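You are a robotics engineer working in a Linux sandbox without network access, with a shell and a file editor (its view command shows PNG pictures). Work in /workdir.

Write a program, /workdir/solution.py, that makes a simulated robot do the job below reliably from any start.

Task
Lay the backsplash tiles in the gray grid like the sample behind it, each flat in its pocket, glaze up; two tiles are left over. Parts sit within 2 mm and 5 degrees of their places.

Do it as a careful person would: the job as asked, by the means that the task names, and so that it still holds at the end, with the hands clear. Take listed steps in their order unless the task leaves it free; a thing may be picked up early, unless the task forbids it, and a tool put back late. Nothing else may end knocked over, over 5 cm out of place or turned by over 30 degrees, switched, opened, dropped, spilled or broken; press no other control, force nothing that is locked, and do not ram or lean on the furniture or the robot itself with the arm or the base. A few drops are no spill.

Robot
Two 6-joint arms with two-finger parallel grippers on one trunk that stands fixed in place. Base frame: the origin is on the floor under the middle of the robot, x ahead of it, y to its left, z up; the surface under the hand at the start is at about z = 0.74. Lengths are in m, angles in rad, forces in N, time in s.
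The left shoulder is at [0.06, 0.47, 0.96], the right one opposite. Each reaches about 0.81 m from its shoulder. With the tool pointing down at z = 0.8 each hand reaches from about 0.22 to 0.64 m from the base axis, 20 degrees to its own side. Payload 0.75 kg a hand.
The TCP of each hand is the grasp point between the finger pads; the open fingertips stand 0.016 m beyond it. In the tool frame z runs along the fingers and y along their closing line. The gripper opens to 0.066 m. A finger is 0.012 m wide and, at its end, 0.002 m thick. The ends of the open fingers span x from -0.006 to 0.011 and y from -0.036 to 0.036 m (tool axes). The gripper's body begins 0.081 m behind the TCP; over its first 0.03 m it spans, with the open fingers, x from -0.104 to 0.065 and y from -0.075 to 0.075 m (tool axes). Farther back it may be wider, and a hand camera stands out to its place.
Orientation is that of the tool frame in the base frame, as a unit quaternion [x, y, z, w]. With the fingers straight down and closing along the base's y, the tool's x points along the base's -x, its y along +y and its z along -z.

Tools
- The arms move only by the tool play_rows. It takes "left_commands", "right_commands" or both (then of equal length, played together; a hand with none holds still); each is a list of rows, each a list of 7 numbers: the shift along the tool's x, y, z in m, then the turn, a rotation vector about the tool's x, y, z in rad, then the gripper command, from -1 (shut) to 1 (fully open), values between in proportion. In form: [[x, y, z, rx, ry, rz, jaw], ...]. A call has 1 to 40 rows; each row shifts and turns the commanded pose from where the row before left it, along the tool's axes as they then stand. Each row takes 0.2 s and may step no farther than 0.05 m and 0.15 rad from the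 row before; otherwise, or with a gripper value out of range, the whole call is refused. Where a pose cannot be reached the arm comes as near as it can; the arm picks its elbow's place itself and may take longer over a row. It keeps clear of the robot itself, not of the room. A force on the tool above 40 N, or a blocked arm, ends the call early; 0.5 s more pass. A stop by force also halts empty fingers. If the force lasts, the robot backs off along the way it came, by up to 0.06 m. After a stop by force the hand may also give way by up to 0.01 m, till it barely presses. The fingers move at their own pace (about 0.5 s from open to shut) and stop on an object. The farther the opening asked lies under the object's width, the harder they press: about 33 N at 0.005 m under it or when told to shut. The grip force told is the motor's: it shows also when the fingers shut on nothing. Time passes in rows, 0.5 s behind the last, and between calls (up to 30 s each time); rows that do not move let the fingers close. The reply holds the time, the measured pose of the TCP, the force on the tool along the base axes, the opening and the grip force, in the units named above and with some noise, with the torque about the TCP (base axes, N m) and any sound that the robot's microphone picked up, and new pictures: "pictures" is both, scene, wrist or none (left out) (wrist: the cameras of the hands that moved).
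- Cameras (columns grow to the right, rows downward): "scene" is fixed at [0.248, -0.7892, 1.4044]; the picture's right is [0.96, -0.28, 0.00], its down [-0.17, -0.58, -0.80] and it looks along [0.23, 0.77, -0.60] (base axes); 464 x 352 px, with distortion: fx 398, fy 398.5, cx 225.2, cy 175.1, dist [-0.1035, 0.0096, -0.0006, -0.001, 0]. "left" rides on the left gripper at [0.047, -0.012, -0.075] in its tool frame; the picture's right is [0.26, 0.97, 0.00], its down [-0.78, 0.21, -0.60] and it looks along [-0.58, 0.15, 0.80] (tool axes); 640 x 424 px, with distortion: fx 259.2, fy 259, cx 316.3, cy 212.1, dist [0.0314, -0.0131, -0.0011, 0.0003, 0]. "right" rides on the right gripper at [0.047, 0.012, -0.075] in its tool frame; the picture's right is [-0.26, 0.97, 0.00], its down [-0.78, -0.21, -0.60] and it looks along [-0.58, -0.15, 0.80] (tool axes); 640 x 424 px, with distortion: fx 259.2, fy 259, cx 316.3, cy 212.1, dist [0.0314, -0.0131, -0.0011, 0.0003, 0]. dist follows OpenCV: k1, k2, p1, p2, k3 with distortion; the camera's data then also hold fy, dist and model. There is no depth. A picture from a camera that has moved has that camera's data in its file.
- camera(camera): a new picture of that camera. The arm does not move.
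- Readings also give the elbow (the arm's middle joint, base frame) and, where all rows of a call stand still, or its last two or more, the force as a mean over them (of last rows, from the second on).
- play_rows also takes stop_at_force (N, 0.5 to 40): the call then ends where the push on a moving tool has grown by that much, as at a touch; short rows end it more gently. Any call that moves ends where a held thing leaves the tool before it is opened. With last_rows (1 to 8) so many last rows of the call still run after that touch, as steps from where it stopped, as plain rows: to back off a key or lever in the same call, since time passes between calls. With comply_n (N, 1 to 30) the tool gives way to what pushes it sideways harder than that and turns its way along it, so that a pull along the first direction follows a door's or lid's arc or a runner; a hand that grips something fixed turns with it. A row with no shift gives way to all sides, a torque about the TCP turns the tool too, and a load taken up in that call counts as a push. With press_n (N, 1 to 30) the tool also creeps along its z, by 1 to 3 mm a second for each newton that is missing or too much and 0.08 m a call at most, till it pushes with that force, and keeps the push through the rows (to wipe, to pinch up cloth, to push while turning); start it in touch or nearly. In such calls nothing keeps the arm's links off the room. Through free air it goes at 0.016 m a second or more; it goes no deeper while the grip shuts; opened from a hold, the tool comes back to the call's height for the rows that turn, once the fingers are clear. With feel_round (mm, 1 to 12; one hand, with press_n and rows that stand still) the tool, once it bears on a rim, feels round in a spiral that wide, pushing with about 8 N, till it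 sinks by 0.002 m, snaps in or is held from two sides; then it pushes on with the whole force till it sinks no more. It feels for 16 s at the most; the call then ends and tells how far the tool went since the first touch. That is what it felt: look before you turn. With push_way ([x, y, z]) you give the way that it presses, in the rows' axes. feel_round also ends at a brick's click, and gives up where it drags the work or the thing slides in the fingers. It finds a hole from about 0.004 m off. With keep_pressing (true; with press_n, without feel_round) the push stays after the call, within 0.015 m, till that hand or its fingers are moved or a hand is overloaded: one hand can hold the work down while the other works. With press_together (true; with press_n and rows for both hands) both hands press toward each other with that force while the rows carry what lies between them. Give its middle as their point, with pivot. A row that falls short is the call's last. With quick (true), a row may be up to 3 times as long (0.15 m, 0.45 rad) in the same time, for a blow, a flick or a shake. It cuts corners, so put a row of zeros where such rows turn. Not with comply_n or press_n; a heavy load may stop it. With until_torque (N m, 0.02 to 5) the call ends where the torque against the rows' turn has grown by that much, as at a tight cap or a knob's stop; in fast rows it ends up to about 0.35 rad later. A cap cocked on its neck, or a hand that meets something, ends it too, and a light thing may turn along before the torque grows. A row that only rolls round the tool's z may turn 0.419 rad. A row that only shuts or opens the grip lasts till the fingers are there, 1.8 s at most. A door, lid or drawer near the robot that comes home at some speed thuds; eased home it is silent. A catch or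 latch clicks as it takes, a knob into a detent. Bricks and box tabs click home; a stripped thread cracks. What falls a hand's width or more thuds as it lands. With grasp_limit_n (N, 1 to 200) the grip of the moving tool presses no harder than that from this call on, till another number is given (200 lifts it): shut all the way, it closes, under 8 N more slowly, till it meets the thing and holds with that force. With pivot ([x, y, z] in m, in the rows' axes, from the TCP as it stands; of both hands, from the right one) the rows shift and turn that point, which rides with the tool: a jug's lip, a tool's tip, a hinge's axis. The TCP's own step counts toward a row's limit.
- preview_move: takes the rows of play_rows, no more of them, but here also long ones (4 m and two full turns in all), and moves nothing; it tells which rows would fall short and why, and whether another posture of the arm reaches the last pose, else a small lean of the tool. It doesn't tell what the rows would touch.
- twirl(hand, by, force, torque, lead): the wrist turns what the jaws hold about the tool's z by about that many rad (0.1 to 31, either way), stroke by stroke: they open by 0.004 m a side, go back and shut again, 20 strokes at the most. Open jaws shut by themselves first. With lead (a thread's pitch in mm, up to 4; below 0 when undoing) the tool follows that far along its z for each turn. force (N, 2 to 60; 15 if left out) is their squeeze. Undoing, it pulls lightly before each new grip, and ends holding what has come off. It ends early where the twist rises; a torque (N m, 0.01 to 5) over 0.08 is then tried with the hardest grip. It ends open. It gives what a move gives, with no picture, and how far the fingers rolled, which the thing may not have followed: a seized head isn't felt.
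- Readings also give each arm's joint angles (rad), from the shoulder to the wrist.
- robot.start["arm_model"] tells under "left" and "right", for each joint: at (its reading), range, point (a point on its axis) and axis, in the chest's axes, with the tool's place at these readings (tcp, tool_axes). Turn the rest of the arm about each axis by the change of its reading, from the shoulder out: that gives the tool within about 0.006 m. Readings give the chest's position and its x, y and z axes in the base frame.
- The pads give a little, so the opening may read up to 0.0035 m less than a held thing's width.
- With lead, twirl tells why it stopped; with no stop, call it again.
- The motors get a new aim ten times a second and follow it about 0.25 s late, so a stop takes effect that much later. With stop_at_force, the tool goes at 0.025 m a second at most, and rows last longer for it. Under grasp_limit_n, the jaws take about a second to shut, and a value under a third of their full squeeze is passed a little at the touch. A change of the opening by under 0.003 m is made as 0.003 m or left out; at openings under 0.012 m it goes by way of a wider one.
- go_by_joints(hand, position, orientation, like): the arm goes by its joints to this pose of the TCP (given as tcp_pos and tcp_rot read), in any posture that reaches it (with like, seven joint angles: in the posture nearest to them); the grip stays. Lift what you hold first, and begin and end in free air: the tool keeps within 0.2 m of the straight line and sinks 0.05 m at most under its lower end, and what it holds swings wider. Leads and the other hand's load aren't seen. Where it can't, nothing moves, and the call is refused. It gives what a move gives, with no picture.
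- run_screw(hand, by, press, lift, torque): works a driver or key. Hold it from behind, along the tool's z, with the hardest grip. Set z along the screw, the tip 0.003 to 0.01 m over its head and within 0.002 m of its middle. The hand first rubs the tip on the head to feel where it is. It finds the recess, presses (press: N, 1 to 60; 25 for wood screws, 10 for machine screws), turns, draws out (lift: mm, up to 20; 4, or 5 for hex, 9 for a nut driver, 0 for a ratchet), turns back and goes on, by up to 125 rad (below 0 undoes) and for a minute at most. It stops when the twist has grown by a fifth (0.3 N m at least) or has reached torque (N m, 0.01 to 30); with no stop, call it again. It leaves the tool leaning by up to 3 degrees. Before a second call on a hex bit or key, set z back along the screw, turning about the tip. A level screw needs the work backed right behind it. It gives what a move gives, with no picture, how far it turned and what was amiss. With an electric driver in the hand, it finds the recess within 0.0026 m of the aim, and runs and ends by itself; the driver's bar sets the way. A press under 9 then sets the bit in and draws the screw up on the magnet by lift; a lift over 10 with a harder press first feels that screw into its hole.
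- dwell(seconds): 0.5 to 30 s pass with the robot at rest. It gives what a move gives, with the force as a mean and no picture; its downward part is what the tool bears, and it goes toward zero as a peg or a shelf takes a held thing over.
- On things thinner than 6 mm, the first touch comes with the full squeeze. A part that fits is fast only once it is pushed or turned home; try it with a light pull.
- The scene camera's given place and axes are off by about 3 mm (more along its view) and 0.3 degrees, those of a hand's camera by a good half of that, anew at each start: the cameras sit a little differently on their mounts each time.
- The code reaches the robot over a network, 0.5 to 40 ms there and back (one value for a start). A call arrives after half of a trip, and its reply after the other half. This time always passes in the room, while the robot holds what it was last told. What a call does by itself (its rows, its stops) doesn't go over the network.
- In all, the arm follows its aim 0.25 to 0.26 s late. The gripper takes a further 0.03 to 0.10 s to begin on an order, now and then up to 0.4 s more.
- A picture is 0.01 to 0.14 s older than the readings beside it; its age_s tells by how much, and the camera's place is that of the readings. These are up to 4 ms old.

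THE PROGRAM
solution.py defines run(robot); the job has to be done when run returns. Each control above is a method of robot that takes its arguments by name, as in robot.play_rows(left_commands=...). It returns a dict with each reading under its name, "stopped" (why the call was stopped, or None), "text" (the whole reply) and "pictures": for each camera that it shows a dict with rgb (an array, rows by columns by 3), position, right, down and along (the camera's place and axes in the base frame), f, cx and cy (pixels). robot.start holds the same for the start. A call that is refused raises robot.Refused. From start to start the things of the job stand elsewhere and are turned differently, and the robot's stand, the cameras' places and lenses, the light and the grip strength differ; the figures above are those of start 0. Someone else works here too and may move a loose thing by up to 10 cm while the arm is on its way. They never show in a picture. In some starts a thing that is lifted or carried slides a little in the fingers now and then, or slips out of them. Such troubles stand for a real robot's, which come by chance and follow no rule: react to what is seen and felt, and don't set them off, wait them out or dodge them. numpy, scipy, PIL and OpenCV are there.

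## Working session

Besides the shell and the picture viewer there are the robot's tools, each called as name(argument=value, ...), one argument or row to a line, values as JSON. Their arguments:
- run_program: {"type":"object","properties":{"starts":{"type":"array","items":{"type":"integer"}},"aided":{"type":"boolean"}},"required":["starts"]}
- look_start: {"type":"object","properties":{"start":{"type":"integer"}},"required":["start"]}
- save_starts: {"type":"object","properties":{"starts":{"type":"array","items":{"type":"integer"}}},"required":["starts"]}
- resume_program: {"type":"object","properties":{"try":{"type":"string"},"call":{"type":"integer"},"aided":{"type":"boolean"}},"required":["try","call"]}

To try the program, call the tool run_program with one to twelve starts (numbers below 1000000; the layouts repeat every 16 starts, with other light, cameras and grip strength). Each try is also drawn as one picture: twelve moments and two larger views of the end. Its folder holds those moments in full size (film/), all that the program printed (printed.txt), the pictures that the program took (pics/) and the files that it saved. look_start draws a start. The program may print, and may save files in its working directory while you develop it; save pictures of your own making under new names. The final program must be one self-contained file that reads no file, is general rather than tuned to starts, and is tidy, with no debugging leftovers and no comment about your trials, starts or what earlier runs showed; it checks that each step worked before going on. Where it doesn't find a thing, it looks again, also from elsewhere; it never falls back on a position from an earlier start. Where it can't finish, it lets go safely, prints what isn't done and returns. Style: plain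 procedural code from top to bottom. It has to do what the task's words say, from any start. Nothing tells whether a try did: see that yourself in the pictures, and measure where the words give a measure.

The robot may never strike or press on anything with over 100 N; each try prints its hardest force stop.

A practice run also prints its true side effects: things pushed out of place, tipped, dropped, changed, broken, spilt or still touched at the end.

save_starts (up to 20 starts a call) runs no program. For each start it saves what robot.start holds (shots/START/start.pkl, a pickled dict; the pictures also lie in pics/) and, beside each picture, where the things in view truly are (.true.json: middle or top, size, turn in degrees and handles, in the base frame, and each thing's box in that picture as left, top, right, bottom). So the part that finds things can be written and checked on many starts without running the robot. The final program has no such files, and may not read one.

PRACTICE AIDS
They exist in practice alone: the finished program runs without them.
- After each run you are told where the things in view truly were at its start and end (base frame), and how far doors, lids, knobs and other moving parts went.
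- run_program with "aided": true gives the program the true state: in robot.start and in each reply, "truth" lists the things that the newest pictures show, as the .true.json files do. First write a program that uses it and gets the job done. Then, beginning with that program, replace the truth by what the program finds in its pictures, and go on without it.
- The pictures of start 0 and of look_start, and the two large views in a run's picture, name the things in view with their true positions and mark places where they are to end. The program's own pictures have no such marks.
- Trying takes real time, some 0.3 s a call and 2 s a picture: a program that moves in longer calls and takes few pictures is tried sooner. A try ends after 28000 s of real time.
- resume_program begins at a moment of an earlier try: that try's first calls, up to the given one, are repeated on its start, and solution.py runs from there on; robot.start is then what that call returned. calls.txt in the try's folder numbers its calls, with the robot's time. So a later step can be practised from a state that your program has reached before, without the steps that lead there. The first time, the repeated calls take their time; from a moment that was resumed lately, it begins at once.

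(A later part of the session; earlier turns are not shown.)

```bash
cd /workdir; cat src/d_plan.py src/e_survey.py
```

```text
# ---------------------------------------------------------------- room for the hand
DEPTH = 0.004           # the fingertips hold a tile this far below its top
CARRY = 0.782           # the lowest point of hand and load between places
TILTS = (0.05, 0.15, 0.25, 0.33, 0.4, 0.47, 0.54, 0.6)
BODY = np.array([[x, y, -0.081] for x in (-0.104, -0.06, -0.02, 0.02, 0.065) for y in np.linspace(-0.075, 0.075, 7)]
                + [[0.07, y, -0.058] for y in (-0.04, 0, 0.04)]
                + [[x, y, -0.15] for x in (-0.09, 0, 0.07) for y in (-0.07, 0, 0.07)])
PLATE = pose(p=(0, 0, 0.835)), np.array([0.21, 0.7])        # the robot's base plate
FINGER_POINTS = np.vstack(FINGER + [FINGER_EDGES[:, 1]])


def hand_points(opening, tips=True):
    finger = FINGER_POINTS[tips | (FINGER_POINTS[:, 2] < 0)] + [0, opening / 2, 0]
    return np.vstack([BODY, finger, finger * [1, -1, 1]])


def corners(half, z=-THICK):
    return np.array([[a * half[0], b * half[1], z] for a in (-1, 1) for b in (-1, 1)])


def obstacles(job, skip=None):
    """What stands on the table, as boxes: the pose of the top's middle, and half sizes with a margin."""
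    boxes = [PLATE] + [(tile["pose"], tile["half"] + 0.003) for tile in job["tiles"]
                       if not tile["laid"] and not any(tile is other for other in [skip, *in_hand(job)])]
    boxes.append((raised(job["grid"], THICK if laid(job) else RIB), BOARD + 0.003))
    for front, top in ((-0.05, 0.05), (-0.025, 0.1), (0.004, 0.157)):
        boxes.append((job["sample"] @ pose(p=(0, (0.1 + front) / 2, top)), np.array([0.136, (0.1 - front) / 2])))
    return np.array([inv(on_table(T, T[2, 3])) for T, _ in boxes]), np.array([half for _, half in boxes])


def headroom(boxes, points):
    """The least height of the points above whatever lies under them."""
    local = np.einsum("bij,pj->bpi", boxes[0][:, :3, :3], points) + boxes[0][:, None, :3, 3]
    over = (abs(local[..., :2]) < boxes[1][:, None]).all(2)
    return min(points[:, 2].min() - TABLE, local[over, 2].min(initial=1.0))


def laid(job):
    return [tile["pocket"] for tile in job["tiles"] if tile["laid"]]


def in_hand(job):
    return [arm["held"]["tile"] for arm in job["arms"].values() if arm["held"]]


def over_laid(job, points):
    """Which of these points in the room lie over the cells of laid tiles."""
    local = carry(inv(job["grid"]), points) / PITCH
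    cells = np.clip(np.floor([5 + local[:, 0], 3 - local[:, 1]]).astype(int), 0, [[9], [5]])
    return np.isin(cell_owners()[cells[0], cells[1]], laid(job))


def reachable(q, margin=1.0):
    room = margin * np.array([0.05, 0.02, 0.3, 0.05, 0.05, 0.06])
    return (q > LOW + room).all() and (q < HIGH - room).all()


def can_stand(arm, boxes, T, opening, tips=True, margin=1.0):
    """The joint angles for a tool pose, if the arm reaches it and can lift from it, and the hand has room."""
    q = joints_for(arm, T)
    fine = (reachable(q, margin) and reachable(joints_for(arm, raised(T, 0.035), q), margin)
            and (T[:3, 3] - HAND * T[:3, 2])[0] > 0.2 and headroom(boxes, carry(T, hand_points(opening, tips))) > 0.003)
    return q if fine else None


# ---------------------------------------------------------------- choosing how to carry a tile
def quarter_turns(T, half):
    """The tile's frames whose y side fits between the fingers."""
    turned = [(T @ pose(rz(k * np.pi / 2)), half[::-1] if k % 2 else half) for k in range(4)]
    return [(frame, size) for frame, size in turned if 2 * size[1] < OPEN - 0.008]


def grip_pose(half, tilt, back=0.0, skew=0.0, roll=0.0, depth=DEPTH):
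    """The tool in a tile's frame, with the fingers leaning by tilt and set back from the middle."""
    R = rx(roll) @ rz(skew) @ leaning(0, tilt)
    along = -back * (half[0] - 0.008) - np.interp(tilt, [0.05, 0.5], [0.0045, 0.001])
    return pose(R, [along, 0, -depth] - R @ TIP[0])


def opening_for(half, skew=0.0):
    return (2 * half[1] + 0.01 * abs(np.sin(skew))) / np.cos(skew) + 0.014


def holds(job, T, half, skip, tips=True, rough=False):
    """The ways to hold a tile that lies at T, by kind of grip. Rough ones lie askew, and serve only to drag it."""
    boxes, found = obstacles(job, skip), {}
    twists = [(skew, roll) for skew in np.arange(-0.8, 0.9, 0.2) for roll in (0, -0.1, 0.1)] if rough else [(0, 0)]
    for arm in job["arms"].values():
        for frame, size in quarter_turns(T, half):
            for tilt in TILTS[1::2] if rough else TILTS:
                for back in (0, 0.45, 0.9)[:3 - rough] if size[0] > 0.02 else (0,):
                    for skew, roll in twists:
                        grip = grip_pose(size, tilt, back, skew, roll, DEPTH + 0.0012 * rough)
                        opening = opening_for(size, skew)
                        q = can_stand(arm, boxes, frame @ grip, opening, tips) if opening < 0.07 else None
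                        if q is not None:
                            cost = (np.interp(tilt, [0, 0.4, 0.47, 0.6], [0.6, 0, 0.1, 0.9]) + 50 * back * size[0]
                                    + 6 * abs(skew) + 8 * abs(roll) + 0.025 / (HIGH[1] - q[1]))
                            found.setdefault((arm["hand"], *size.round(4), tilt, back), []).append(
                                dict(arm=arm, frame=frame, half=size, grip=grip, q=q, cost=cost, opening=min(OPEN, opening)))
    return found


def easiest(found):
    return min((way for ways in found.values() for way in ways), key=lambda way: way["cost"], default=None)


def swing(a, b):
    return 0.15 * abs(a["q"] - b["q"]).max()


def crowding(job, way):
    """How many of the two fingers come down beside a laid tile."""
    tips = np.array([[way["grip"][0, 3] + x, side * (way["half"][1] + 0.008), 0] for side in (-1, 1) for x in (-0.004, 0.01)])
    return over_laid(job, carry(way["frame"], tips)).reshape(2, 2).any(1).sum()


def pocket_holds(job, k):
    middle, half = seat(k)
    found = holds(job, job["grid"] @ middle, half, None, tips=False)
    for ways in found.values():
        for way in ways:
            way["cost"] += 0.8 * crowding(job, way)
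    return found


def disc(radius):
    return np.array([[r * np.cos(a), r * np.sin(a), 0] for r in (0, radius / 2, radius) for a in np.arange(0, 6.28, 0.35)])


def free_spots(job, tile):
    """Places on the near part of the table with room for the tile and the fingers, nearest to the middle first."""
    boxes, room = obstacles(job, tile), disc(np.linalg.norm(tile["half"]) + 0.012)
    spots = [np.array([x, y, TABLE + 0.005]) for x in np.arange(0.32, 0.56, 0.03) for y in np.arange(-0.3, 0.31, 0.03)]
    spots.sort(key=lambda spot: np.hypot(spot[0] - 0.33, spot[1]))
    return [spot for spot in spots if headroom(boxes, room + spot) > 0]


def stop_over(job, tile, takes, lays):
    """A way to take the tile and a place to set it down, from where it can go on to its pocket."""
    boxes, plans = obstacles(job, tile), []
    firsts = [way for hand in SIDE for way in
              sorted((way for key in takes if key[0] == hand for way in takes[key]), key=lambda way: way["cost"])[:2]]
    seconds = sorted((way for ways in lays.values() for way in ways), key=lambda way: way["cost"])[:12]
    for spot in free_spots(job, tile):
        for yaw in np.arange(0, 6.28, np.pi / 6):
            T = flat(spot[0], spot[1], yaw, FLOOR)
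            for take in firsts:
                q = can_stand(take["arm"], boxes, T @ take["grip"], take["opening"], margin=2)
                if q is None:
                    continue
                put = dict(take, frame=T, q=q)
                onward = next((lay["cost"] for lay in seconds for frame, size in quarter_turns(T, take["half"])
                               if np.allclose(size, lay["half"])
                               and can_stand(lay["arm"], boxes, frame @ lay["grip"], lay["opening"], margin=3) is not None), None)
                if onward is not None:
                    plans.append((take["cost"] + swing(take, put) + onward, take, put))
        if len(plans) > 40:
            break
    return min(plans, key=lambda plan: plan[0]) if plans else None


def plan_move(job, tile):
    """How to take a tile and where to bring it: (take, put, whether put is its pocket), or None."""
    lays = pocket_holds(job, tile["pocket"])
    takes = holds(job, tile["pose"], tile["half"], tile)
    if not lays or not takes:
        return None
    direct = min(((lay["cost"] + swing(take, lay), take, lay) for key in lays for lay in lays[key]
                  for take in takes.get(key, [])), key=lambda plan: plan[0], default=None)
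    if direct is None or direct[0] > easiest(lays)["cost"] + 2.0 + 2 * tile["stops"]:
        staged = stop_over(job, tile, takes, lays)
        if staged:
            return staged[1], staged[2], False
    return direct and (direct[1], direct[2], True)


# ---------------------------------------------------------------- getting about
def travel(job, arm, T):
    """Go to a tool pose: up, then level and low across the table, drawn in where something is in the way."""
    points = hand_points(arm["width"])
    if arm["held"]:
        points = np.vstack([points, carry(arm["held"]["part"], corners(arm["held"]["half"]))])
    boxes = obstacles(job)
    up = np.array([0, -1.0, 0, 0, 1, 0])

    def lowest(q):
        return carry(tool_at(arm, q), points)[:, 2].min()

    rise = straight(arm, raised(tool_at(arm), max(0, CARRY - lowest(arm["q"]))))
    first, last = rise[-1], joints_for(arm, raised(T, max(0, CARRY - lowest(joints_for(arm, T)))))
    parts = np.linspace(0, 1, 3 + int(abs((last - first) * [10, 10, 10, 7, 7, 7]).max()))[1:-1]
    for draw_in, over in ((0, 0), (0.2, 0), (0.4, 0), (0.6, 0), (0.4, 0.05), (0.5, 0.1), (0.6, 0.16)):
        route = []
        for part in parts:
            bump = np.sin(np.pi * part) ** 0.6
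            q = first + (last - first) * part + bump * draw_in * np.array([0, -0.5, 1, 0, -0.5, 0])
            level = lowest(first) + (lowest(last) - lowest(first)) * part + bump * over
            for _ in range(2):
                q = q + up * np.clip((level - lowest(q)) * 0.01 / (lowest(q + 0.01 * up) - lowest(q)), -0.3, 0.3)
            route.append(np.clip(q, LOW, HIGH))
        if min(headroom(boxes, carry(tool_at(arm, q), points)) for q in route) > 0.01:
            break
    trace("travel", draw_in, over, len(parts))  #dbg
    if not follow(job, arm, rise + route + [last] + straight(arm, T, last)[:-1] + [joints_for(arm, T)], 0.04, learn=0):
        return False
    set_aim(job, arm, arm["aim"])
    return abs(miss(arm, np.eye(4), T)[:3]).max() < 0.015


def park(job, arm):
    side = SIDE[arm["hand"]]
    T = pose(leaning(-0.6 * side, 0), (0.28, 0.36 * side, 0.95))
    return np.linalg.norm(tool_at(arm)[:3, 3] - T[:3, 3]) < 0.03 or travel(job, arm, T)


def make_way(job, arm):
    """Park the other arm."""
    return all(park(job, other) for other in job["arms"].values() if other is not arm)


# ---------------------------------------------------------------- getting to know the scene
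# Where a hand looks from, for the left one: heading, tilt, distance.
GRID_VIEWS = [(-0.8, 0.45, 0.32), (-0.9, 0.15, 0.24), (-1.6, 0.6, 0.22), (-2.2, 0.1, 0.26), (-0.2, 0.1, 0.28),
              (0.0, 0.7, 0.24), (0.7, 0.35, 0.24)]
# The same for the table, with the spot (x, y) that it looks at.
TABLE_VIEWS = [(0.62, 0.22, -0.6, 0.6, 0.27), (0.45, 0.2, -0.9, 0.4, 0.28), (0.54, 0.36, -0.5, 0.45, 0.28)]
MORE_VIEWS = [(0.68, 0.34, -0.4, 0.75, 0.25), (0.38, 0.36, -1.2, 0.2, 0.25), (0.35, 0.05, -1.2, 0.3, 0.25),
              (0.58, 0.08, -1.0, 0.6, 0.25), (0.5, 0.25, 0.6, 0.3, 0.22), (0.74, 0.18, -0.8, 0.85, 0.3)]


def look_at(job, arm, x, y, heading, tilt, distance, room=0.02):
    """A picture of a spot on the table, from as near to the wanted viewpoint as the arm gets. None if it can't."""
    R = leaning(heading * SIDE[arm["hand"]], tilt)
    T = pose(R, [x, y, FLOOR] - R @ (arm["mount"][:3, 3] + distance * np.array([-0.3, 0, 0.954])))
    inward = (shoulder(arm["hand"]) - T[:3, 3]) * [1, 1, 0]
    boxes = obstacles(job)
    if not arm["held"]:
        arm["jaw"] = 1.0
    for part in np.arange(0, 0.4, 0.04):
        place = pose(p=part * inward) @ T
        if (reachable(joints_for(arm, place), 2) and (place[:3, 3] - HAND * place[:3, 2])[0] > 0.2
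                and headroom(boxes, carry(place, hand_points(OPEN))) > room):
            return look(job, arm) if make_way(job, arm) and travel(job, arm, place) else None
    return None


def unlike(tile, new):
    """How much two sightings differ in colour."""
    a, b = tile["tint"], new["tint"]
    return np.linalg.norm(tile["looks"] - new["looks"]) + (np.linalg.norm(a[:2] / a[2] - b[:2] / b[2]) if a[2] * b[2] else 0.1)


def note_tiles(job, view):
    """Update the list of loose tiles from a view. Returns those that it shows."""
    found, seen = loose_tiles(view), []
    for near in (True, False):
        for new in [new for new in found if "tile" not in new]:
            alike = [tile for tile in job["tiles"] if not tile["laid"] and np.allclose(tile["half"], new["half"])
                     and not any(tile is other for other in seen) and not any(tile is other for other in in_hand(job))]
            if near:
                alike = [tile for tile in alike if np.linalg.norm(tile["pose"][:2, 3] - new["pose"][:2, 3]) < 0.015]
            else:
                alike = [tile for tile in alike if unlike(tile, new) < 0.6 and (job["wanted"] or is_gone(view, tile))]
            if alike:
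                tile = new["tile"] = min(alike, key=lambda tile: unlike(tile, new) - 0.06 * tile["lost"])
                if not near or tile["lost"] or new["weight"] > 0.6 * tile["weight"]:
                    tile.update(pose=new["pose"], weight=new["weight"], lost=False)
                tile["samples"].append(new["looks"])
                tile.update(looks=np.median(tile["samples"], 0), tint=tile["tint"] + new["tint"])
                seen.append(tile)
            elif not near and not job["wanted"]:
                seen.append(dict(new, samples=[new["looks"]], pocket=None, laid=False, lost=False, waits=False,
                                 stops=0, tries=0))
                job["tiles"].append(seen[-1])
    return seen


def is_gone(view, tile):
    """Whether the view shows bare table where the tile was."""
    colour, table = glaze_colour(view, tile["pose"], tile["half"]), table_colour(view)
    return colour is not None and table is not None and np.linalg.norm(hues(colour) - hues(table)) < 0.12


def first_sight(job):
    """Find the grid, and the sample if it shows, in the pictures that the hands take where they start."""
    for hand in ("right", "left"):
        arm = job["arms"][hand]
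        view = arm["lens"] = look(job, arm)
        mount = fit_mount([view], arm["nominal"])
        if mount is not None:
            arm["mount"] = arm["camera"] = mount
        view["pose"] = camera_at(arm, view["q"])
        fit = find_grid(job, view, job["grid"], *((0.08, 16) if job["places"] else (0.25, 180)))
        if fit:
            job["places"] = job["places"] or [on_table(view["pose"] @ fit["pose"], FLOOR)]
            note_sighting(job, arm, view, fit)
            calibrate(job)
            note_sample(job, dict(view, pose=job["grid"] @ inv(fit["pose"])))
    for arm in job["arms"].values():
        set_aim(job, arm, aim_for(arm, arm["q"], np.zeros(6)))


def note_sample(job, view):
    stand = find_sample(view)
    if stand is not None:
        job["sample"] = stand
        for k, seen in sample_colours(view, stand).items():
            job["glazes"].setdefault(k, []).append(seen)
    return stand is not None


def study(job, arm):
    """Look at the grid and the table from many sides: this calibrates the arm and finds the tiles on its side."""
    side, views, count = SIDE[arm["hand"]], [], 0
    for spec in GRID_VIEWS + TABLE_VIEWS:
        spot = (job["grid"][0, 3], job["grid"][1, 3], *spec) if len(spec) == 3 else (spec[0], spec[1] * side, *spec[2:])
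        view = look_at(job, arm, *spot, room=0.02 if count > 2 else 0.04)
        if view is None:
            continue
        views.append(view)
        fit = job["places"] and find_grid(job, view, job["grid"], 0.06, 12)
        if not fit and len(spec) == 3:
            fit = find_grid(job, view, job["grid"], 0.2, 180)
        trace("study", spec, fit and (fit["count"], round(fit["share"], 2)))  #dbg
        if fit:
            place = on_table(view["pose"] @ fit["pose"], FLOOR)
            if not job["places"] or np.linalg.norm(place[:2, 3] - job["grid"][:2, 3]) > (0.015 if count > 2 else 0.04):
                job["places"].append(place)
            note_sighting(job, arm, view, fit)
            count += 1
            if count < 4:
                calibrate(job)
    mount = fit_mount(views, arm["nominal"]) if views else None
    if count < 3 or mount is None:
        return False
    arm["mount"] = mount
    misfit = calibrate(job)
    trace("calibrated", misfit, np.degrees(arm["offsets"]), untwist(inv(arm["mount"]) @ arm["camera"]) * 1000)  #dbg
    for view in views:
        view["pose"] = camera_at(arm, view["q"])
        note_tiles(job, view)
    job["views"] += views
    return np.median(misfit) < 6


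def read_sample(job):
    """Place the sample and read its colours, from the views taken so far and, if need be, from more."""
    def enough():
        readings = [job["glazes"].get(k, []) for k in range(len(POCKETS))]
        return all(readings) and sum(all(washed for _, washed in reading) for reading in readings) < 3

    for view in sorted(job["views"], key=lambda view: -view["pose"][0, 2])[:4]:
        if note_sample(job, view) and enough():
            return True
    for hand, aside, distance in (("left", 0, 0.3), ("right", 0, 0.3), ("right", -0.1, 0.2), ("left", 0.1, 0.2)):
        view = look_at(job, job["arms"][hand], job["sample"][0, 3] + 0.04, job["sample"][1, 3] + aside, -0.35, 0.9, distance)
        if view is not None and note_sample(job, view) and enough():
            return True
    return len(job["glazes"]) == len(POCKETS)


def side_hues(job, tile):
    """The hues of a tile's sides, after a nearer look at them if they have hardly been seen."""
    x, y = tile["pose"][:2, 3]
    for heading in (-0.6, 0.2, -1.4):
        if tile["tint"][2] < 3:
            view = look_at(job, job["arms"]["left" if y > 0 else "right"], x, y, heading, 0.9, 0.19)
            if view is not None:
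                note_tiles(job, view)
    return tile["tint"][:2] / tile["tint"][2] if tile["tint"][2] else tile["looks"][:2]


def match_tiles(job):
    """Give each pocket the tile of its shape that looks most like the sample's."""
    tiles = job["tiles"]
    glazes = np.array([np.median([seen for seen, washed in readings if not washed] or [seen for seen, _ in readings], 0)
                       for _, readings in sorted(job["glazes"].items())])
    cost = np.array([[np.linalg.norm(glaze - tile["looks"]) + 100 * (abs(np.sort(seat(k)[1]) - np.sort(tile["half"])).max() > 0.001)
                      for tile in tiles] for k, glaze in enumerate(glazes)]).reshape(len(POCKETS), -1)
    for k, glaze in enumerate(glazes):
        # Between near colours, such as cream and white, it tells on which side of their mean each one lies.
        rivals = np.flatnonzero(cost[k] < min(cost[k].min(initial=1), 0.3) + 0.2)
        lean = glaze[:2] - glazes[np.linalg.norm(glazes - glaze, axis=1) < 0.25, :2].mean(0)
        if len(rivals) > 1 and np.linalg.norm(lean) > 0.015:
            seen = np.array([side_hues(job, tiles[n]) for n in rivals])
            cost[k, rivals] = cost[k].min() - (seen - seen.mean(0)) @ lean / np.linalg.norm(lean)
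            trace("rivals", k, lean, seen.tolist(), [true_name(job, tiles[n]) for n in rivals])  #dbg
    for k, n in zip(*linear_sum_assignment(cost)):
        trace("match", k, glazes[k], tiles[n]["looks"], round(cost[k, n], 2), tiles[n]["pose"][:2, 3], true_name(job, tiles[n]))  #dbg
        if cost[k, n] < 0.75:
            tiles[n]["pocket"] = k
            job["wanted"].append(tiles[n])


def search_table(job, done, first):
    """Look over the table from more places, with this hand first, till done() holds."""
    for hand in sorted(SIDE, key=lambda hand: hand != first):
        for x, y, *how in MORE_VIEWS + TABLE_VIEWS:
            if done():
                return True
            view = look_at(job, job["arms"][hand], x, y * SIDE[hand], *how)
            if view is not None:
                note_tiles(job, view)
    return done()


def survey(job):
    """Find the grid, the sample and the tiles. Returns what is amiss, or None."""
    first_sight(job)
    for hand in ("right", "left"):
        if not study(job, job["arms"][hand]) and not study(job, job["arms"][hand]):
            return "the grid could not be measured"
    if not read_sample(job):
        return "the sample could not be read"
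    fewer = "left" if 2 * sum(tile["pose"][1, 3] > job["grid"][1, 3] for tile in job["tiles"]) <= len(job["tiles"]) else "right"
    search_table(job, lambda: len(job["tiles"]) >= len(POCKETS) + SPARE, fewer)
    match_tiles(job)
    job["views"] = []
    return None
```

```bash
cd /workdir; cat src/f_work.py src/g_run.py
```

```text
# ---------------------------------------------------------------- taking a tile
def nearest_frame(T, half, wanted):
    """The frame of a tile at T that is turned most like the wanted one."""
    period = np.pi / 2 if np.isclose(half[0], half[1]) else np.pi
    return T @ pose(rz(period * np.round(wrap(yaw_of(wanted) - yaw_of(T)) / period)))


def well_seen(fit):
    return fit["share"] > 0.6 and fit["sides"][::2].max() > 0.3 and fit["sides"][1::2].max() > 0.2


def vantage(job, way, skip):
    """A tool pose above a grip, from where the camera sees the tile well and from another side than at the grip."""
    arm, frame, boxes = way["arm"], way["frame"], obstacles(job, skip)
    outline = carry(frame, tile_edges(np.ones(3), way["half"] + 0.004)[0])

    def slant(T):
        eye = (T @ arm["mount"])[:3, 3] - frame[:3, 3]
        return eye[:2] / eye[2]

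    def worth(T):
        q = joints_for(arm, T)
        sight = sample(arm["lens"]["free"], project(arm["lens"], carry(inv(T @ arm["mount"]), outline))) > 5
        fine = reachable(q) and abs(q - way["q"]).max() < 1 and headroom(boxes, carry(T, hand_points(OPEN))) > 0.01
        return 5 * fine + 2 * min(sight.mean(), 0.8) + min(0.45, np.linalg.norm(slant(T) - slant(raised(frame, 0.012) @ way["grip"])))

    return max((pose(p=frame[:3, :2] @ [ahead, aside] + [0, 0, 0.04]) @ frame @ way["grip"]
                for ahead in (0, -0.025, 0.03, 0.055) for aside in (0, -0.045, 0.045)), key=worth)


def sight_tile(job, tile, way):
    """Look at a loose tile from two places, ending right above the grip. Returns its frame, or None."""
    arm, half = way["arm"], way["half"]
    arm["jaw"] = 1.0
    if not (make_way(job, arm) and travel(job, arm, vantage(job, way, tile))):
        return None
    was, first = tile["pose"], look(job, arm)
    seen = any(tile is other for other in note_tiles(job, first))
    frame = nearest_frame(tile["pose"] @ inv(was) @ way["frame"], half, way["frame"])
    fit = fit_tile([first], frame, half, [0.005, 0.005, 0.002, 0.005, 0.005, 0.05], search=8 if seen else 24)
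    trace("first", seen, round(fit["share"], 2), fit["sides"], untwist(inv(way["frame"]) @ fit["pose"]) * 1000)  #dbg
    moved = untwist(inv(way["frame"]) @ fit["pose"])
    tile["lost"] = not seen and not well_seen(fit)
    if not well_seen(fit) or np.linalg.norm(moved[:2]) > 0.015 or abs(moved[5]) > 0.15:
        return None
    if not follow(job, arm, straight(arm, raised(on_table(fit["pose"], way["frame"][2, 3]), 0.014) @ way["grip"])):
        return None
    fit = fit_tile([first, look(job, arm)], fit["pose"], half, [0.002, 0.002, 0.003, 0.005, 0.005, 0.02], search=12)
    trace("second", round(fit["share"], 2), fit["sides"], untwist(inv(way["frame"]) @ fit["pose"]) * 1000)  #dbg
    return on_table(fit["pose"], fit["pose"][2, 3]) if well_seen(fit) else None


def take(job, tile, way):
    """Close the fingers on a loose tile. Returns whether they hold it."""
    arm, part, frame = way["arm"], inv(way["grip"]), sight_tile(job, tile, way)
    if frame is None:
        return False
    set_opening(job, arm, way["opening"], rest=0)
    if not (follow(job, arm, straight(arm, raised(frame, 0.003) @ way["grip"]))
            and settle(job, arm, part, raised(frame, 0.0015), np.array([0.0015, 0.001, 0.0015, 0.015, 0.03, 0.02]))
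            and sink(job, arm, part, frame[2, 3])):
        return False
    trace("down", miss(arm, inv(way["grip"]), frame) * 1000)  #dbg
    relax(job, arm)
    set_opening(job, arm, 0, rest=4)
    trace("shut", arm["width"], arm["squeeze"], miss(arm, inv(way["grip"]), frame) * 1000)  #dbg
    grasp = squared(inv(tool_at(arm)) @ frame)
    arm["held"] = dict(tile=tile, half=way["half"], grasp=grasp, part=grasp)
    arm["load"] = 2200 * THICK * 4 * way["half"].prod()
    return gripped(arm)


def squared(part):
    """A held tile's frame in the tool's as the pads leave it: amid the fingers and square to them."""
    turn = np.arctan2(part[2, 0], part[0, 0])
    return pose(ry(-turn) @ np.diag([1.0, -1, -1]), part[:3, 3] * [1, 0, 1])


def gripped(arm):
    return abs(arm["width"] + 0.0012 - 2 * arm["held"]["half"][1]) < 0.003


def let_go(job, arm, opening):
    """Open the fingers, and note the tile as lying right under where it was held."""
    held = arm["held"]
    upright = pose(rz(np.pi / 2 * (held["half"][0] < held["half"][1])))
    held["tile"].update(pose=on_table(tool_at(arm) @ held["part"] @ upright, FLOOR), weight=0)
    relax(job, arm)
    arm["held"], arm["load"] = None, 0.0
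    set_opening(job, arm, opening, rest=3)


def see_held(arm, view):
    """Measure anew how the tile sits in the fingers: first as it was taken, then as if it had slid."""
    held, tool = arm["held"], tool_at(arm, view["q"])
    for x, z, pitch, search in ((0.0015, 0.0008, 0.01, 8), (0.005, 0.003, 0.15, 36)):
        fit = fit_tile([view], tool @ held["grasp"], held["half"], [x, 0.0003, z, 0.005, pitch, 0.005], search=search)
        trace("held", round(fit["share"], 2), fit["sides"], untwist(inv(tool @ held["grasp"]) @ fit["pose"]) * 1000)  #dbg
        if fit["share"] > 0.7 and fit["sides"][::2].max() > 0.5:
            held["part"] = inv(tool) @ fit["pose"]
            if search > 8:
                held["grasp"] = squared(held["part"])
            return True
    return False


def set_down(job, arm, frame):
    """Put the held tile on the table at this place. Returns whether it lies there."""
    held = arm["held"]
    if not (travel(job, arm, raised(frame, CARRY - TABLE) @ inv(held["part"])) and gripped(arm)):
        return False
    see_held(arm, look(job, arm))
    follow(job, arm, straight(arm, raised(frame, 0.006) @ inv(held["part"])))
    sink(job, arm, held["part"], FLOOR)
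    trace("set down", miss(arm, held["part"], frame) * 1000)  #dbg
    if miss(arm, held["part"], frame)[2] < -0.007 or not gripped(arm):
        return False
    let_go(job, arm, opening_for(held["half"]))
    held["tile"]["stops"] += 1
    return True


def empty_hand(job, arm):
    """After a step has failed: put down what the hand still holds, or note that it has lost it."""
    held = arm["held"]
    if not held:
        return
    places = [flat(x, y, yaw, FLOOR) for x, y, _ in free_spots(job, held["tile"]) for yaw in np.arange(0, 6.28, np.pi / 6)]
    boxes, tried = obstacles(job), []
    for frame in places:
        if not gripped(arm) or len(tried) > 3:
            break
        q = can_stand(arm, boxes, frame @ inv(held["part"]), OPEN, tips=False, margin=2)
        if q is not None and all(np.linalg.norm(frame[:2, 3] - spot) > 0.08 for spot in tried):
            tried.append(frame[:2, 3])
            if set_down(job, arm, frame):
                return
    let_go(job, arm, OPEN)
    held["tile"]["lost"] = True


def drag(job, tile):
    """Draw a tile that no straight grip reaches toward the arm, in a skew grip and barely lifted."""
    way = easiest(holds(job, tile["pose"], tile["half"], tile, rough=True))
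    trace("drag", way and (way["arm"]["hand"], way["cost"]))  #dbg
    if way is None:
        return
    arm, boxes = way["arm"], obstacles(job, tile)
    inward = (shoulder(arm["hand"]) - tile["pose"][:3, 3]) * [1, 1, 0]
    shifts = [rz(turn) @ inward * length / np.linalg.norm(inward) for length in (0.07, 0.04) for turn in (0, 0.4, -0.4, 0.8, -0.8)]
    ring = tile["pose"][:3, 3] + disc(np.linalg.norm(tile["half"])) - [0, 0, 0.005]
    shift = next((shift for shift in shifts if headroom(boxes, ring + shift) > 0), shifts[5])
    take(job, tile, way)
    if arm["held"]:
        end = pose(p=shift) @ tool_at(arm)
        route = straight(arm, raised(tool_at(arm), 0.004))
        route += straight(arm, raised(end, 0.004), route[-1], 0.008)
        follow(job, arm, route + straight(arm, end, route[-1]), 0.012)
        trace("dragged", arm["width"], shift)  #dbg
        let_go(job, arm, OPEN)
        tile["lost"] = True


# ---------------------------------------------------------------- laying a tile
def see_grid(job, view, covers=(), guess=None, without=None):
    """Measure the grid anew in a near view: about the guess, about its last place, then farther round.

    Returns its pose, or None."""
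    eye = inv(view["pose"])
    covers = [(eye @ T, half) for T, half in covers]
    filled = [k for k in laid(job) if k != without]
    for start, shift, turn, search in [(guess, 0.0015, 0.004, 12), (job["grid"], 0.004, 0.012, 26), (None, 0.002, 0.006, 14)]:
        if search == 14:
            found = find_grid(job, view, job["grid"], 0.13, 48, covers)
            trace("grid searched", found and (found["count"], round(found["share"], 2)))  #dbg
            start = found and on_table(view["pose"] @ found["pose"], FLOOR)
        if start is None:
            continue
        fit = fit_grid(view, eye @ start, [shift, shift, shift * 0.6, 0.003, 0.003, turn], (2, 1.5, 1.5), filled, covers, search)
        trace("grid", search, fit["count"], round(fit["share"], 2), untwist(inv(start) @ view["pose"] @ fit["pose"]) * 1000)  #dbg
        if fit["count"] >= 40 and fit["share"] > 0.66:
            job["grid"] = on_table(view["pose"] @ fit["pose"], FLOOR)
            return view["pose"] @ fit["pose"]
    return None


def seek_grid(job, arm):
    """Look for the grid from farther off."""
    for spec in GRID_VIEWS:
        view = look_at(job, arm, *job["grid"][:2, 3], *spec)
        if view is not None:
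            covers = [(inv(arm["mount"]) @ arm["held"]["part"], arm["held"]["half"])] if arm["held"] else []
            fit = find_grid(job, view, job["grid"], 0.16, 180, covers)
            if fit:
                job["grid"] = on_table(view["pose"] @ fit["pose"], FLOOR)
                return True
    return False


def sight_pocket(job, arm, guess=None):
    """Look at the held tile and at the grid under it. Returns the grid's pose, or None."""
    view = look(job, arm)
    if not (gripped(arm) and see_held(arm, view)):
        return None
    return see_grid(job, view, [(tool_at(arm, view["q"]) @ arm["held"]["part"], arm["held"]["half"])], guess)


def hover(job, arm, in_grid):
    """Carry the held tile till it is seen to hang over its pocket. Returns the grid's pose, or None."""
    for _ in range(3):
        tool = job["grid"] @ in_grid @ inv(arm["held"]["part"])
        if can_stand(arm, obstacles(job), tool, 2 * arm["held"]["half"][1], tips=False, margin=0.3) is None:
            return None
        if not travel(job, arm, raised(tool, 0.022)):
            return None
        grid = sight_pocket(job, arm)
        if grid is None and not (gripped(arm) and seek_grid(job, arm)):
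            return None
        if grid is not None and np.linalg.norm(miss(arm, arm["held"]["part"], grid @ in_grid)[:2]) < 0.012:
            return grid
    return None


def lay(job, tile, way):
    """Line the held tile up with its pocket by sight, lower it between the ribs and let go."""
    arm, crowded = way["arm"], crowding(job, way)
    in_grid, under = inv(job["grid"]) @ way["frame"], pose(p=(0, 0, -THICK))
    allowed = np.array([0.00035, 0.00035, 0.0012, 0.015, 0.02, 0.0004 / way["half"].max()])
    grid = hover(job, arm, in_grid)
    for attempt in range(6):
        if grid is None:
            return False
        part, target = arm["held"]["part"] @ under, grid @ in_grid @ under
        way_down = sinking(arm, part)
        slope = way_down[:2] / way_down[2]
        above = pose(p=(*(0.003 * slope), 0.0065))
        if attempt == 0:
            follow(job, arm, straight(arm, raised(target, 0.016) @ inv(part)))
            settle(job, arm, part, raised(target, 0.016), np.array([0.001, 0.001, 0.002, 0.03, 0.03, 0.02]), tries=4)
        follow(job, arm, straight(arm, target @ above @ inv(part)), learn=0)
        settle(job, arm, part, target @ above, 2.5 * allowed, slope, 3)
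        grid = sight_pocket(job, arm, grid)
        if grid is None:
            return False
        part, target = arm["held"]["part"] @ under, grid @ in_grid @ under
        if not settle(job, arm, part, target @ above, allowed, slope, 10) and attempt < 2:
            continue
        trace("over", attempt, crowded, miss(arm, part, target) * 1000, slope, arm["q"], true_offset(job, tile))  #dbg
        landed = sink(job, arm, part, target[2, 3] + 0.002)
        trace("landed" if landed else "blocked", miss(arm, part, target) * 1000, true_offset(job, tile))  #dbg
        if landed:
            break
    else:
        return False
    let_go(job, arm, 2 * way["half"][1] + (0.0016 if crowded else 0.005))
    trace("released", crowded, arm["width"], miss(arm, part, target) * 1000, true_offset(job, tile))  #dbg
    tile["laid"] = True
    follow(job, arm, straight(arm, raised(tool_at(arm), 0.012)), learn=0)
    return True


def see_seat(job, tile, way):
    """How a tile lies in its pocket, from two views: its pose in the pocket's frame, or None."""
    arm, (middle, half), views = way["arm"], seat(tile["pocket"]), []
    arm["jaw"] = 1.0
    for place in (raised(way["frame"], 0.024) @ way["grip"], vantage(job, way, None)):
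        if not (make_way(job, arm) and travel(job, arm, place)):
            return None
        view = look(job, arm)
        grid = see_grid(job, view, [(job["grid"] @ middle, half + 0.002)], without=tile["pocket"])
        if grid is None:
            return None
        views.append(dict(view, pose=inv(grid @ middle) @ view["pose"]))
    others = [(inv(middle) @ seat(k)[0], seat(k)[1] - 0.002) for k in laid(job) if k != tile["pocket"]]
    home = fit_tile(views, np.eye(4), half, [0.0005, 0.0005, 0.0003, 0.003, 0.003, 0.01], (2, 2, 1.5), others=others)
    free = fit_tile(views, pose(p=(0, 0, 0.001)), half, [0.002, 0.002, 0.0015, 0.08, 0.08, 0.03], search=12, others=others)
    for fit in (home, free):  #dbg
        trace("seat", round(fit["share"], 2), fit["sides"], untwist(fit["pose"]) * 1000, carry(fit["pose"], corners(half, 0))[:, 2] * 1000, true_offset(job, tile))  #dbg
    fit = home if home["share"] > free["share"] - 0.06 or carry(free["pose"], corners(half, 0))[:, 2].max() < 0.0028 else free
    return fit["pose"] if well_seen(fit) else None


def wipe(job, tile, side, along):
    """Brush with shut fingers, just above the laid tiles, against one side of a tile that rests on a rib."""
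    middle, half = seat(tile["pocket"])
    out = SIDES[side]
    point = out * (abs(out[:2]) @ half) + along * np.cross(out, [0, 0, 1.0]) * (abs(out[1::-1]) @ half)
    edge = middle @ pose(rz(side * np.pi / 2), point)
    boxes, ways = obstacles(job), []
    for arm in job["arms"].values():
        for turn in np.arange(0, 6.28, np.pi / 4):
            for tilt in TILTS:
                grip = pose(rz(turn)) @ grip_pose(half, tilt, depth=-0.0012)
                ends = [job["grid"] @ edge @ pose(p=(x, 0, 0)) @ grip for x in (0.014, -0.005)]
                q = [can_stand(arm, boxes, T, 0, tips=False, margin=0.5) for T in ends]
                if q[0] is not None and q[1] is not None:
                    ways.append((abs(np.cos(turn)) + tilt + 0.2 * abs(q[0] - arm["q"]).max(), arm, grip))
    if not ways:
        return
    _, arm, grip = min(ways, key=lambda way: way[0])
    start, end = edge @ pose(p=(0.014, 0, 0)), edge @ pose(p=(-0.001, 0, 0))
    set_opening(job, arm, 0, rest=0)
    if not (make_way(job, arm) and travel(job, arm, raised(job["grid"] @ start, 0.02) @ grip)):
        return
    grid = see_grid(job, look(job, arm), [(job["grid"] @ middle, half + 0.002)], without=tile["pocket"])
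    if grid is None or np.linalg.norm(miss(arm, inv(grip), grid @ start)[:2]) > 0.012:
        return
    follow(job, arm, straight(arm, raised(grid @ start, 0.003) @ grip))
    sink(job, arm, inv(grip), (grid @ start)[2, 3])
    trace("wipe from", miss(arm, inv(grip), grid @ start) * 1000)  #dbg
    follow(job, arm, straight(arm, grid @ end @ grip, step=0.004), 0.004, learn=0)
    trace("wipe to", miss(arm, inv(grip), grid @ end) * 1000)  #dbg


def make_good(job, tile, way):
    """See that a laid tile lies flat in its pocket, and brush it in if it doesn't. Returns whether it does."""
    in_grid, half, done = inv(job["grid"]) @ way["frame"], seat(tile["pocket"])[1], np.zeros((4, 2))
    for _ in range(7):
        lie = see_seat(job, tile, dict(way, frame=job["grid"] @ in_grid))
        if lie is None:
            return False
        if carry(lie, corners(half, 0))[:, 2].max() < 0.0028:
            return True
        # The side, and its end, that stands highest and farthest out over a rib.
        ends = np.array([[out * (abs(out[:2]) @ half) + along * np.cross(out, [0, 0, 1.0]) * (abs(out[1::-1]) @ half)
                          for along in (-1, 1)] for out in SIDES]) - [0, 0, THICK]
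        off = carry(lie, ends) - ends
        score = (off * SIDES[:, None]).sum(2) + 0.3 * off[..., 2] - 0.0008 * done
        side, end = np.unravel_index(score.argmax(), score.shape)
        trace("wipe", side, end, (score * 1000).ravel())  #dbg
        done[side] += 1
        wipe(job, tile, side, (2 * end - 1) * min(0.6, abs(score[side, 0] - score[side, 1]) / 0.003))
    return False


# ---------------------------------------------------------------- drawing the grid within reach
def hardest_pocket(job, shift):
    """The cost of the best grip at the worst empty pocket, were the grid shifted so."""
    moved = dict(job, grid=pose(p=shift) @ job["grid"])
    ways = [easiest(holds(moved, moved["grid"] @ seat(k)[0], seat(k)[1], None, tips=False))
            for k in range(len(POCKETS)) if k not in laid(job)]
    return max(way["cost"] if way else 9 for way in ways)


def wanted_shift(job):
    """The least shift of the grid, over free table, that brings its empty pockets within reach. None if none helps."""
    boxes = [part[:-4] for part in obstacles(job)]
    outline = carry(job["grid"], tile_edges(np.ones(3), BOARD + 0.008)[0]) - [0, 0, 0.005]
    best = hardest_pocket(job, np.zeros(3)) - 0.3, None
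    for length in (0.02, 0.032, 0.042, 0.07, 0.1):
        if best[0] < (1.7 if length < 0.05 else 8):
            break
        for bearing in np.radians([180, 158, 202, 135, 225]):
            shift = length * np.array([np.cos(bearing), np.sin(bearing), 0])
            cost = hardest_pocket(job, shift) + 0.6 * (headroom(boxes, outline + shift) < 0)
            best = (cost, shift) if cost < best[0] else best
    return best[1]


def pull_grid(job, shift):
    """Pinch a rib between empty pockets and slide the grid by this shift."""
    boxes, ways, toward = obstacles(job), [], shift / np.linalg.norm(shift)
    around = np.array([[x, y, 0] for x in (-0.016, 0.014) for y in (-0.013, 0.013)])
    for point, along in zip(*rib_points([0.5])):
        for turn in (0, np.pi):
            rib = pose(rz(np.arctan2(along[1], along[0]) + turn), point)
            lever = job["grid"][:3, :3] @ point
            if over_laid(job, carry(job["grid"] @ rib, around)).any():
                continue
            for arm in job["arms"].values():
                for tilt in TILTS[:6]:
                    grip = grip_pose(np.zeros(2), tilt, depth=0)
                    if all(can_stand(arm, boxes, pose(p=part * shift) @ job["grid"] @ rib @ grip, 0.016, False, 2) is not None for part in (0, 1)):
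                        ways.append((3 * abs(np.cross(lever, toward)[2]) - lever @ toward + 0.05 * tilt, arm, rib, grip))
    if not ways:
        return
    _, arm, rib, grip = min(ways, key=lambda way: way[0])
    set_opening(job, arm, 0.016, rest=0)
    if not (make_way(job, arm) and travel(job, arm, raised(job["grid"] @ rib, 0.03) @ grip)):
        return
    grid = see_grid(job, look(job, arm))
    if grid is None or np.linalg.norm(miss(arm, inv(grip), grid @ rib)[:2]) > 0.012:
        seek_grid(job, arm)
        return
    follow(job, arm, straight(arm, raised(grid @ rib, 0.006) @ grip))
    settle(job, arm, inv(grip), raised(grid @ rib, 0.005), np.array([0.002, 0.001, 0.002, 0.03, 0.03, 0.03]))
    sink(job, arm, inv(grip), (grid @ rib)[2, 3] - 0.0005)
    relax(job, arm)
    set_opening(job, arm, 0, rest=4)
    trace("pinched", arm["width"], miss(arm, inv(grip), grid @ rib) * 1000, shift)  #dbg
    follow(job, arm, straight(arm, pose(p=shift) @ tool_at(arm), step=0.006), 0.006, learn=0)
    trace("pulled", arm["width"], miss(arm, inv(grip), pose(p=shift) @ grid @ rib) * 1000)  #dbg
    relax(job, arm)
    set_opening(job, arm, 0.012, rest=4)
    job["grid"] = pose(p=shift) @ job["grid"]
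    seek_grid(job, arm)
    trace("now", untwist(inv(pose(p=shift) @ grid) @ job["grid"]) * 1000)  #dbg


# ---------------------------------------------------------------- the job
def find_again(job, tile):
    """Look for a tile that is not where it was: round that place first, then all over the table."""
    x, y = tile["pose"][:2, 3]
    hand = "left" if y > 0 else "right"
    for heading, tilt, distance in ((-0.6, 0.5, 0.22), (0.3, 0.6, 0.28), (-1.4, 0.6, 0.28)):
        view = look_at(job, job["arms"][hand], x, y, heading, tilt, distance)
        if view is not None:
            note_tiles(job, view)
        if not tile["lost"]:
            return True
    return search_table(job, lambda: not tile["lost"], hand)


def advance(job, tile):
    """Do the next step that brings this tile toward its pocket."""
    if tile["lost"] and not find_again(job, tile):
        return
    if not pocket_holds(job, tile["pocket"]):
        shift = wanted_shift(job)
        if shift is not None:
            pull_grid(job, shift)
        return
    plan = plan_move(job, tile)
    trace("=====", true_name(job, tile), plan and (plan[0]["arm"]["hand"], plan[0]["half"], round(plan[0]["cost"], 1), round(plan[1]["cost"], 1), plan[2]))  #dbg
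    if plan is None:
        if tile["waits"]:
            drag(job, tile)
        tile["waits"] = True
        return
    first, second, direct = plan
    if take(job, tile, first):
        in_grid = inv(job["grid"]) @ second["frame"]
        if not direct:
            set_down(job, first["arm"], second["frame"])
        elif lay(job, tile, second):
            good = make_good(job, tile, dict(second, frame=job["grid"] @ in_grid))
            trace("good", good, true_offset(job, tile))  #dbg
    empty_hand(job, first["arm"])


def urgency(tile):
    """Inner pockets come first, while the fingers have room round them."""
    column, row, width, height = POCKETS[tile["pocket"]]
    return tile["waits"], tile["tries"] // 4, (column == 0) + (row == 0) + (column + width == 8) + (row + height == 4), width * height


def run(robot):
    job = dict(robot=robot, arms={hand: new_arm(robot.start, hand) for hand in SIDE}, sightings=[], places=[], views=[],
               grid=flat(0.48, 0, 0, FLOOR), sample=flat(0.68, -0.05, -np.pi / 2, TABLE), glazes={}, tiles=[], wanted=[])
    take_readings(job, robot.start)
    print(survey(job), len(job["tiles"]), len(job["wanted"]))
    shift = wanted_shift(job)
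    if shift is not None:
        pull_grid(job, shift)
    while True:
        left = [tile for tile in job["wanted"] if not tile["laid"] and tile["tries"] < 5]
        if not left:
            break
        tile = min(left, key=urgency)
        tile["tries"] += 1
        advance(job, tile)
    for arm in job["arms"].values():
        park(job, arm)
```

```bash
cd /workdir; cat dev/dbg.py dev/mk.sh dev/final.sh dev/ovl.py dev/calls.py dev/show.py dev/S.py; ls runs | tail -30; du -sh runs; df -h . | tail -1
```

```text
import pickle, time
np.set_printoptions(precision=2, suppress=True, linewidth=220)
LOG = []
TR = []
NAMES=['large cream','short brown','square teal','short black','square white','short white','square black','short teal','small yellow','long brown','small teal','small cream']
class Spy:
    def __init__(s,r): s.r=r;s.start=r.start;s.Refused=r.Refused;s.n=0;s.truth={t['name']:t for t in r.start.get('truth',[])}
    def __getattr__(s,k):
        def f(**a):
            if k=='play_rows' and s.truth and False:a['pictures']='wrist'
            r=getattr(s.r,k)(**a);s.n+=1;s.last=r;s.clock=r.get('clock')
            for t in r.get('truth',[]):s.truth[t['name']]=t
            return r
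        return f
SPY=[None]
def trace(*a):
    TR.append(' '.join([f'[{SPY[0].n} p{len(LOG)}]']+[str(x).replace('np.float64','').replace('np.int64','') for x in a]));open('trace.txt','a').write(TR[-1]+'\n')
CALLS=[]
def trace_call(arm,part):
    import sys as _s
    r=SPY[0].last
    CALLS.append(dict(n=SPY[0].n,hand=arm['hand'],fn=[_s._getframe(i).f_code.co_name for i in (2,3)],rows=len(part),aim=arm['aim'].copy(),q=arm['q'].copy(),sag=sag(arm,arm['q']),jaw=arm['jaw'],width=arm['width'],tool=tool_at(arm),force=r[arm['hand']+'_wrist_force'],lag={k:v.copy() for k,v in arm['lag'].items()},stopped=r['stopped'],clock=r['clock']))
def tpose(t): return flat(*t['centre'][:2],np.radians(t['yaw']),t['centre'][2])
def true_name(job,tile):
    if 'name' not in tile and SPY[0].truth:
        c=[t for t in SPY[0].truth.values() if t['name'].endswith('tile')]
        tile['name']=min(c,key=lambda t:np.linalg.norm(np.array(t['centre'][:2])-tile['pose'][:2,3]))['name']
    return tile.get('name',tile['pocket'] is not None and NAMES[tile['pocket']])
def true_offset(job,tile):
    th=SPY[0].truth
    if not th:return ''
    t=th[true_name(job,tile)];d=inv(tpose(th['laying grid'])@seat(tile['pocket'])[0])@tpose(t)
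    return 'TRUE',((d[:3,3]+[0,0,.002])*1000).round(1),round(np.degrees(wrap(yaw_of(d),np.pi/2)),1),t.get('tilt')
_look=look
def look(job,arm):
    v=_look(job,arm)
    LOG.append(dict(tag=str(SPY[0].n),hand=arm['hand'],rgb=cv2.imencode('.png',v['colour'].astype(np.uint8))[1],view={k:v[k] for k in('f','fy','cx','cy','dist','q','pose')},mount=arm['mount'],width=arm['width'],truth=dict(SPY[0].truth),G=job['grid'],laid=laid(job),fn=__import__('sys')._getframe(1).f_code.co_name,held=arm['held'] and dict(part=arm['held']['part'],grasp=arm['held']['grasp'],half=arm['held']['half'],pocket=arm['held']['tile']['pocket']),tiles=[{k:t[k] for k in('pose','half','pocket','laid','looks','shade')} for t in job['tiles']]))
    return v
_run=run
def run(robot):
    SPY[0]=Spy(robot);LOG.clear();CALLS.clear();t0=time.time();c0=time.process_time()
    try:_run(SPY[0])
    finally:
        pickle.dump(LOG,open('log.pkl','wb'));pickle.dump(CALLS,open('calls.pkl','wb'));print('calls',SPY[0].n,'pics',len(LOG),'real',round(time.time()-t0),'cpu',round(time.process_time()-c0))
CHEAT={}
def cheat(job,tile): return np.array(CHEAT.get(tile['pocket'],(0,0)))/1000
cd /workdir; cat src/[a-z]_*.py dev/dbg.py $1 > solution.py; python -m py_compile solution.py
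cd /workdir; cat src/[a-z]_*.py | grep -v '#dbg' > solution.py; python -m py_compile solution.py
from S import *
# overlay of held tile + grid fit on chosen pictures
L=log(sys.argv[1]);sel=eval(sys.argv[2]);k=float(sys.argv[3]);cols=int(sys.argv[4]);crop=eval(sys.argv[5]) if len(sys.argv)>5 else (0,0,640,424)
ims=[]
for i in sel:
    e=L[i];v=logview(e);n=L[min(i+1,len(L)-1)]
    im=cv2.resize(rgb(e)[crop[1]:crop[3],crop[0]:crop[2],::-1],None,fx=k,fy=k,interpolation=cv2.INTER_CUBIC);o=np.array(crop[:2])
    G=n['G']
    for kk in range(12):
        m,h=seat(kk);outline(im,v,G@raised(m,-THICK+RIB),h+.0015,(0,200,0),k,o)
    if e['held']:
        h=(n['held'] or e['held']);T=v['pose']@inv(e['mount'])@h['part'];outline(im,v,T,h['half'],(0,0,255),k,o)
    cv2.putText(im,f"{i} {e['tag']}",(3,im.shape[0]-6),0,.45,(0,255,255));ims.append(im)
cv2.imwrite('m.png',sheet(ims,cols))
from S import *
C=pickle.load(open(glob.glob(f'/workdir/runs/{sys.argv[1]}*/calls.pkl')[0],'rb'));a,b=int(sys.argv[2]),int(sys.argv[3])
np.set_printoptions(precision=1,suppress=True,linewidth=220,formatter={'float':lambda x:'%6.1f'%x})
last={}
for c in C:
    p=last.get(c['hand']);last[c['hand']]=c
    if a<=c['n']<=b and p:
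        tip=carry(c['tool'],TIP[0]);d=tip-carry(p['tool'],TIP[0])
        print(c['n'],c['hand'][0],'%-18s'%'/'.join(c['fn'])[:18],'%2d'%c['rows'],'tip',tip*1000,'d',d*1000,'lag',(c['q']-c['aim']-c['sag'])*1000,'dq',np.clip((c['q']-p['q'])*1000,-999,999),'F',np.array(c['force']),c['stopped'] or '')
from S import *
L=log(sys.argv[1]);sel=eval(sys.argv[2]);sc=float(sys.argv[3]) if len(sys.argv)>3 else .6
cols=int(sys.argv[4]) if len(sys.argv)>4 else 4
crop=eval(sys.argv[5]) if len(sys.argv)>5 else (0,0,640,424)
ims=[]
for i in sel:
    if i>=len(L):break
    im=cv2.resize(rgb(L[i])[crop[1]:crop[3],crop[0]:crop[2],::-1],None,fx=sc,fy=sc,interpolation=cv2.INTER_AREA if sc<1 else cv2.INTER_CUBIC);cv2.putText(im,f"{i} {L[i]['tag']}",(3,im.shape[0]-6),0,.45,(0,255,255));ims.append(im)
cv2.imwrite('m.png',sheet(ims,cols))
import glob,pickle,json,sys,time
for _f in sorted(glob.glob('/workdir/src/[a-y]_*.py')): exec(compile(open(_f).read(),_f,'exec'))
np.set_printoptions(precision=4,suppress=True,linewidth=180)
from lib import sheet,plot
def truth(s):
    th={}
    for c in ['scene','left','right']:
        for t in json.load(open(f'/workdir/shots/{s}/pics/000_{c}.true.json'))['things']: th[t['name']]=t
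    return th
def start(s): return pickle.load(open(f'/workdir/shots/{s}/start.pkl','rb'))
def tcp(r,h): return pose(Rotation.from_quat(r[h+'_tcp_rot']).as_matrix(),r[h+'_tcp_pos'])
def rgb(e): return e['rgb'] if e['rgb'].ndim==3 else cv2.imdecode(e['rgb'],1)
def trace(*a):pass
def log(r): return pickle.load(open(glob.glob(f'/workdir/runs/{r}*/log.pkl')[0],'rb'))
def logview(e):
    v=make_view(dict(e['view'],rgb=rgb(e)),e['mount'],e['width']);v['pose']=e['view']['pose'];v['q']=e['view']['q'];return v
def outline(im,v,T,half,col=(0,0,255),k=1,o=(0,0)):
    P=np.array([[1,1,0],[1,-1,0],[-1,-1,0],[-1,1,0]])*np.r_[half,0];u=(project(v,carry(inv(v['pose'])@T,P))-o+.5)*k-.5
    cv2.polylines(im,[(u*16).round().astype(np.int32)],True,col,1,cv2.LINE_AA,4)
002_start1
003_start0
004_start0
004_start12
005_start12
006_start12
007_start12
008_start12
009_start12
010_start12
011_start1
012_start9
013_start4
013_start9
014_start9
015_start0
015_start2
015_start3
015_start5
015_start6
015_start7
1.4G	runs
/dev/vda        252G  2.9G   79G   4% /
```

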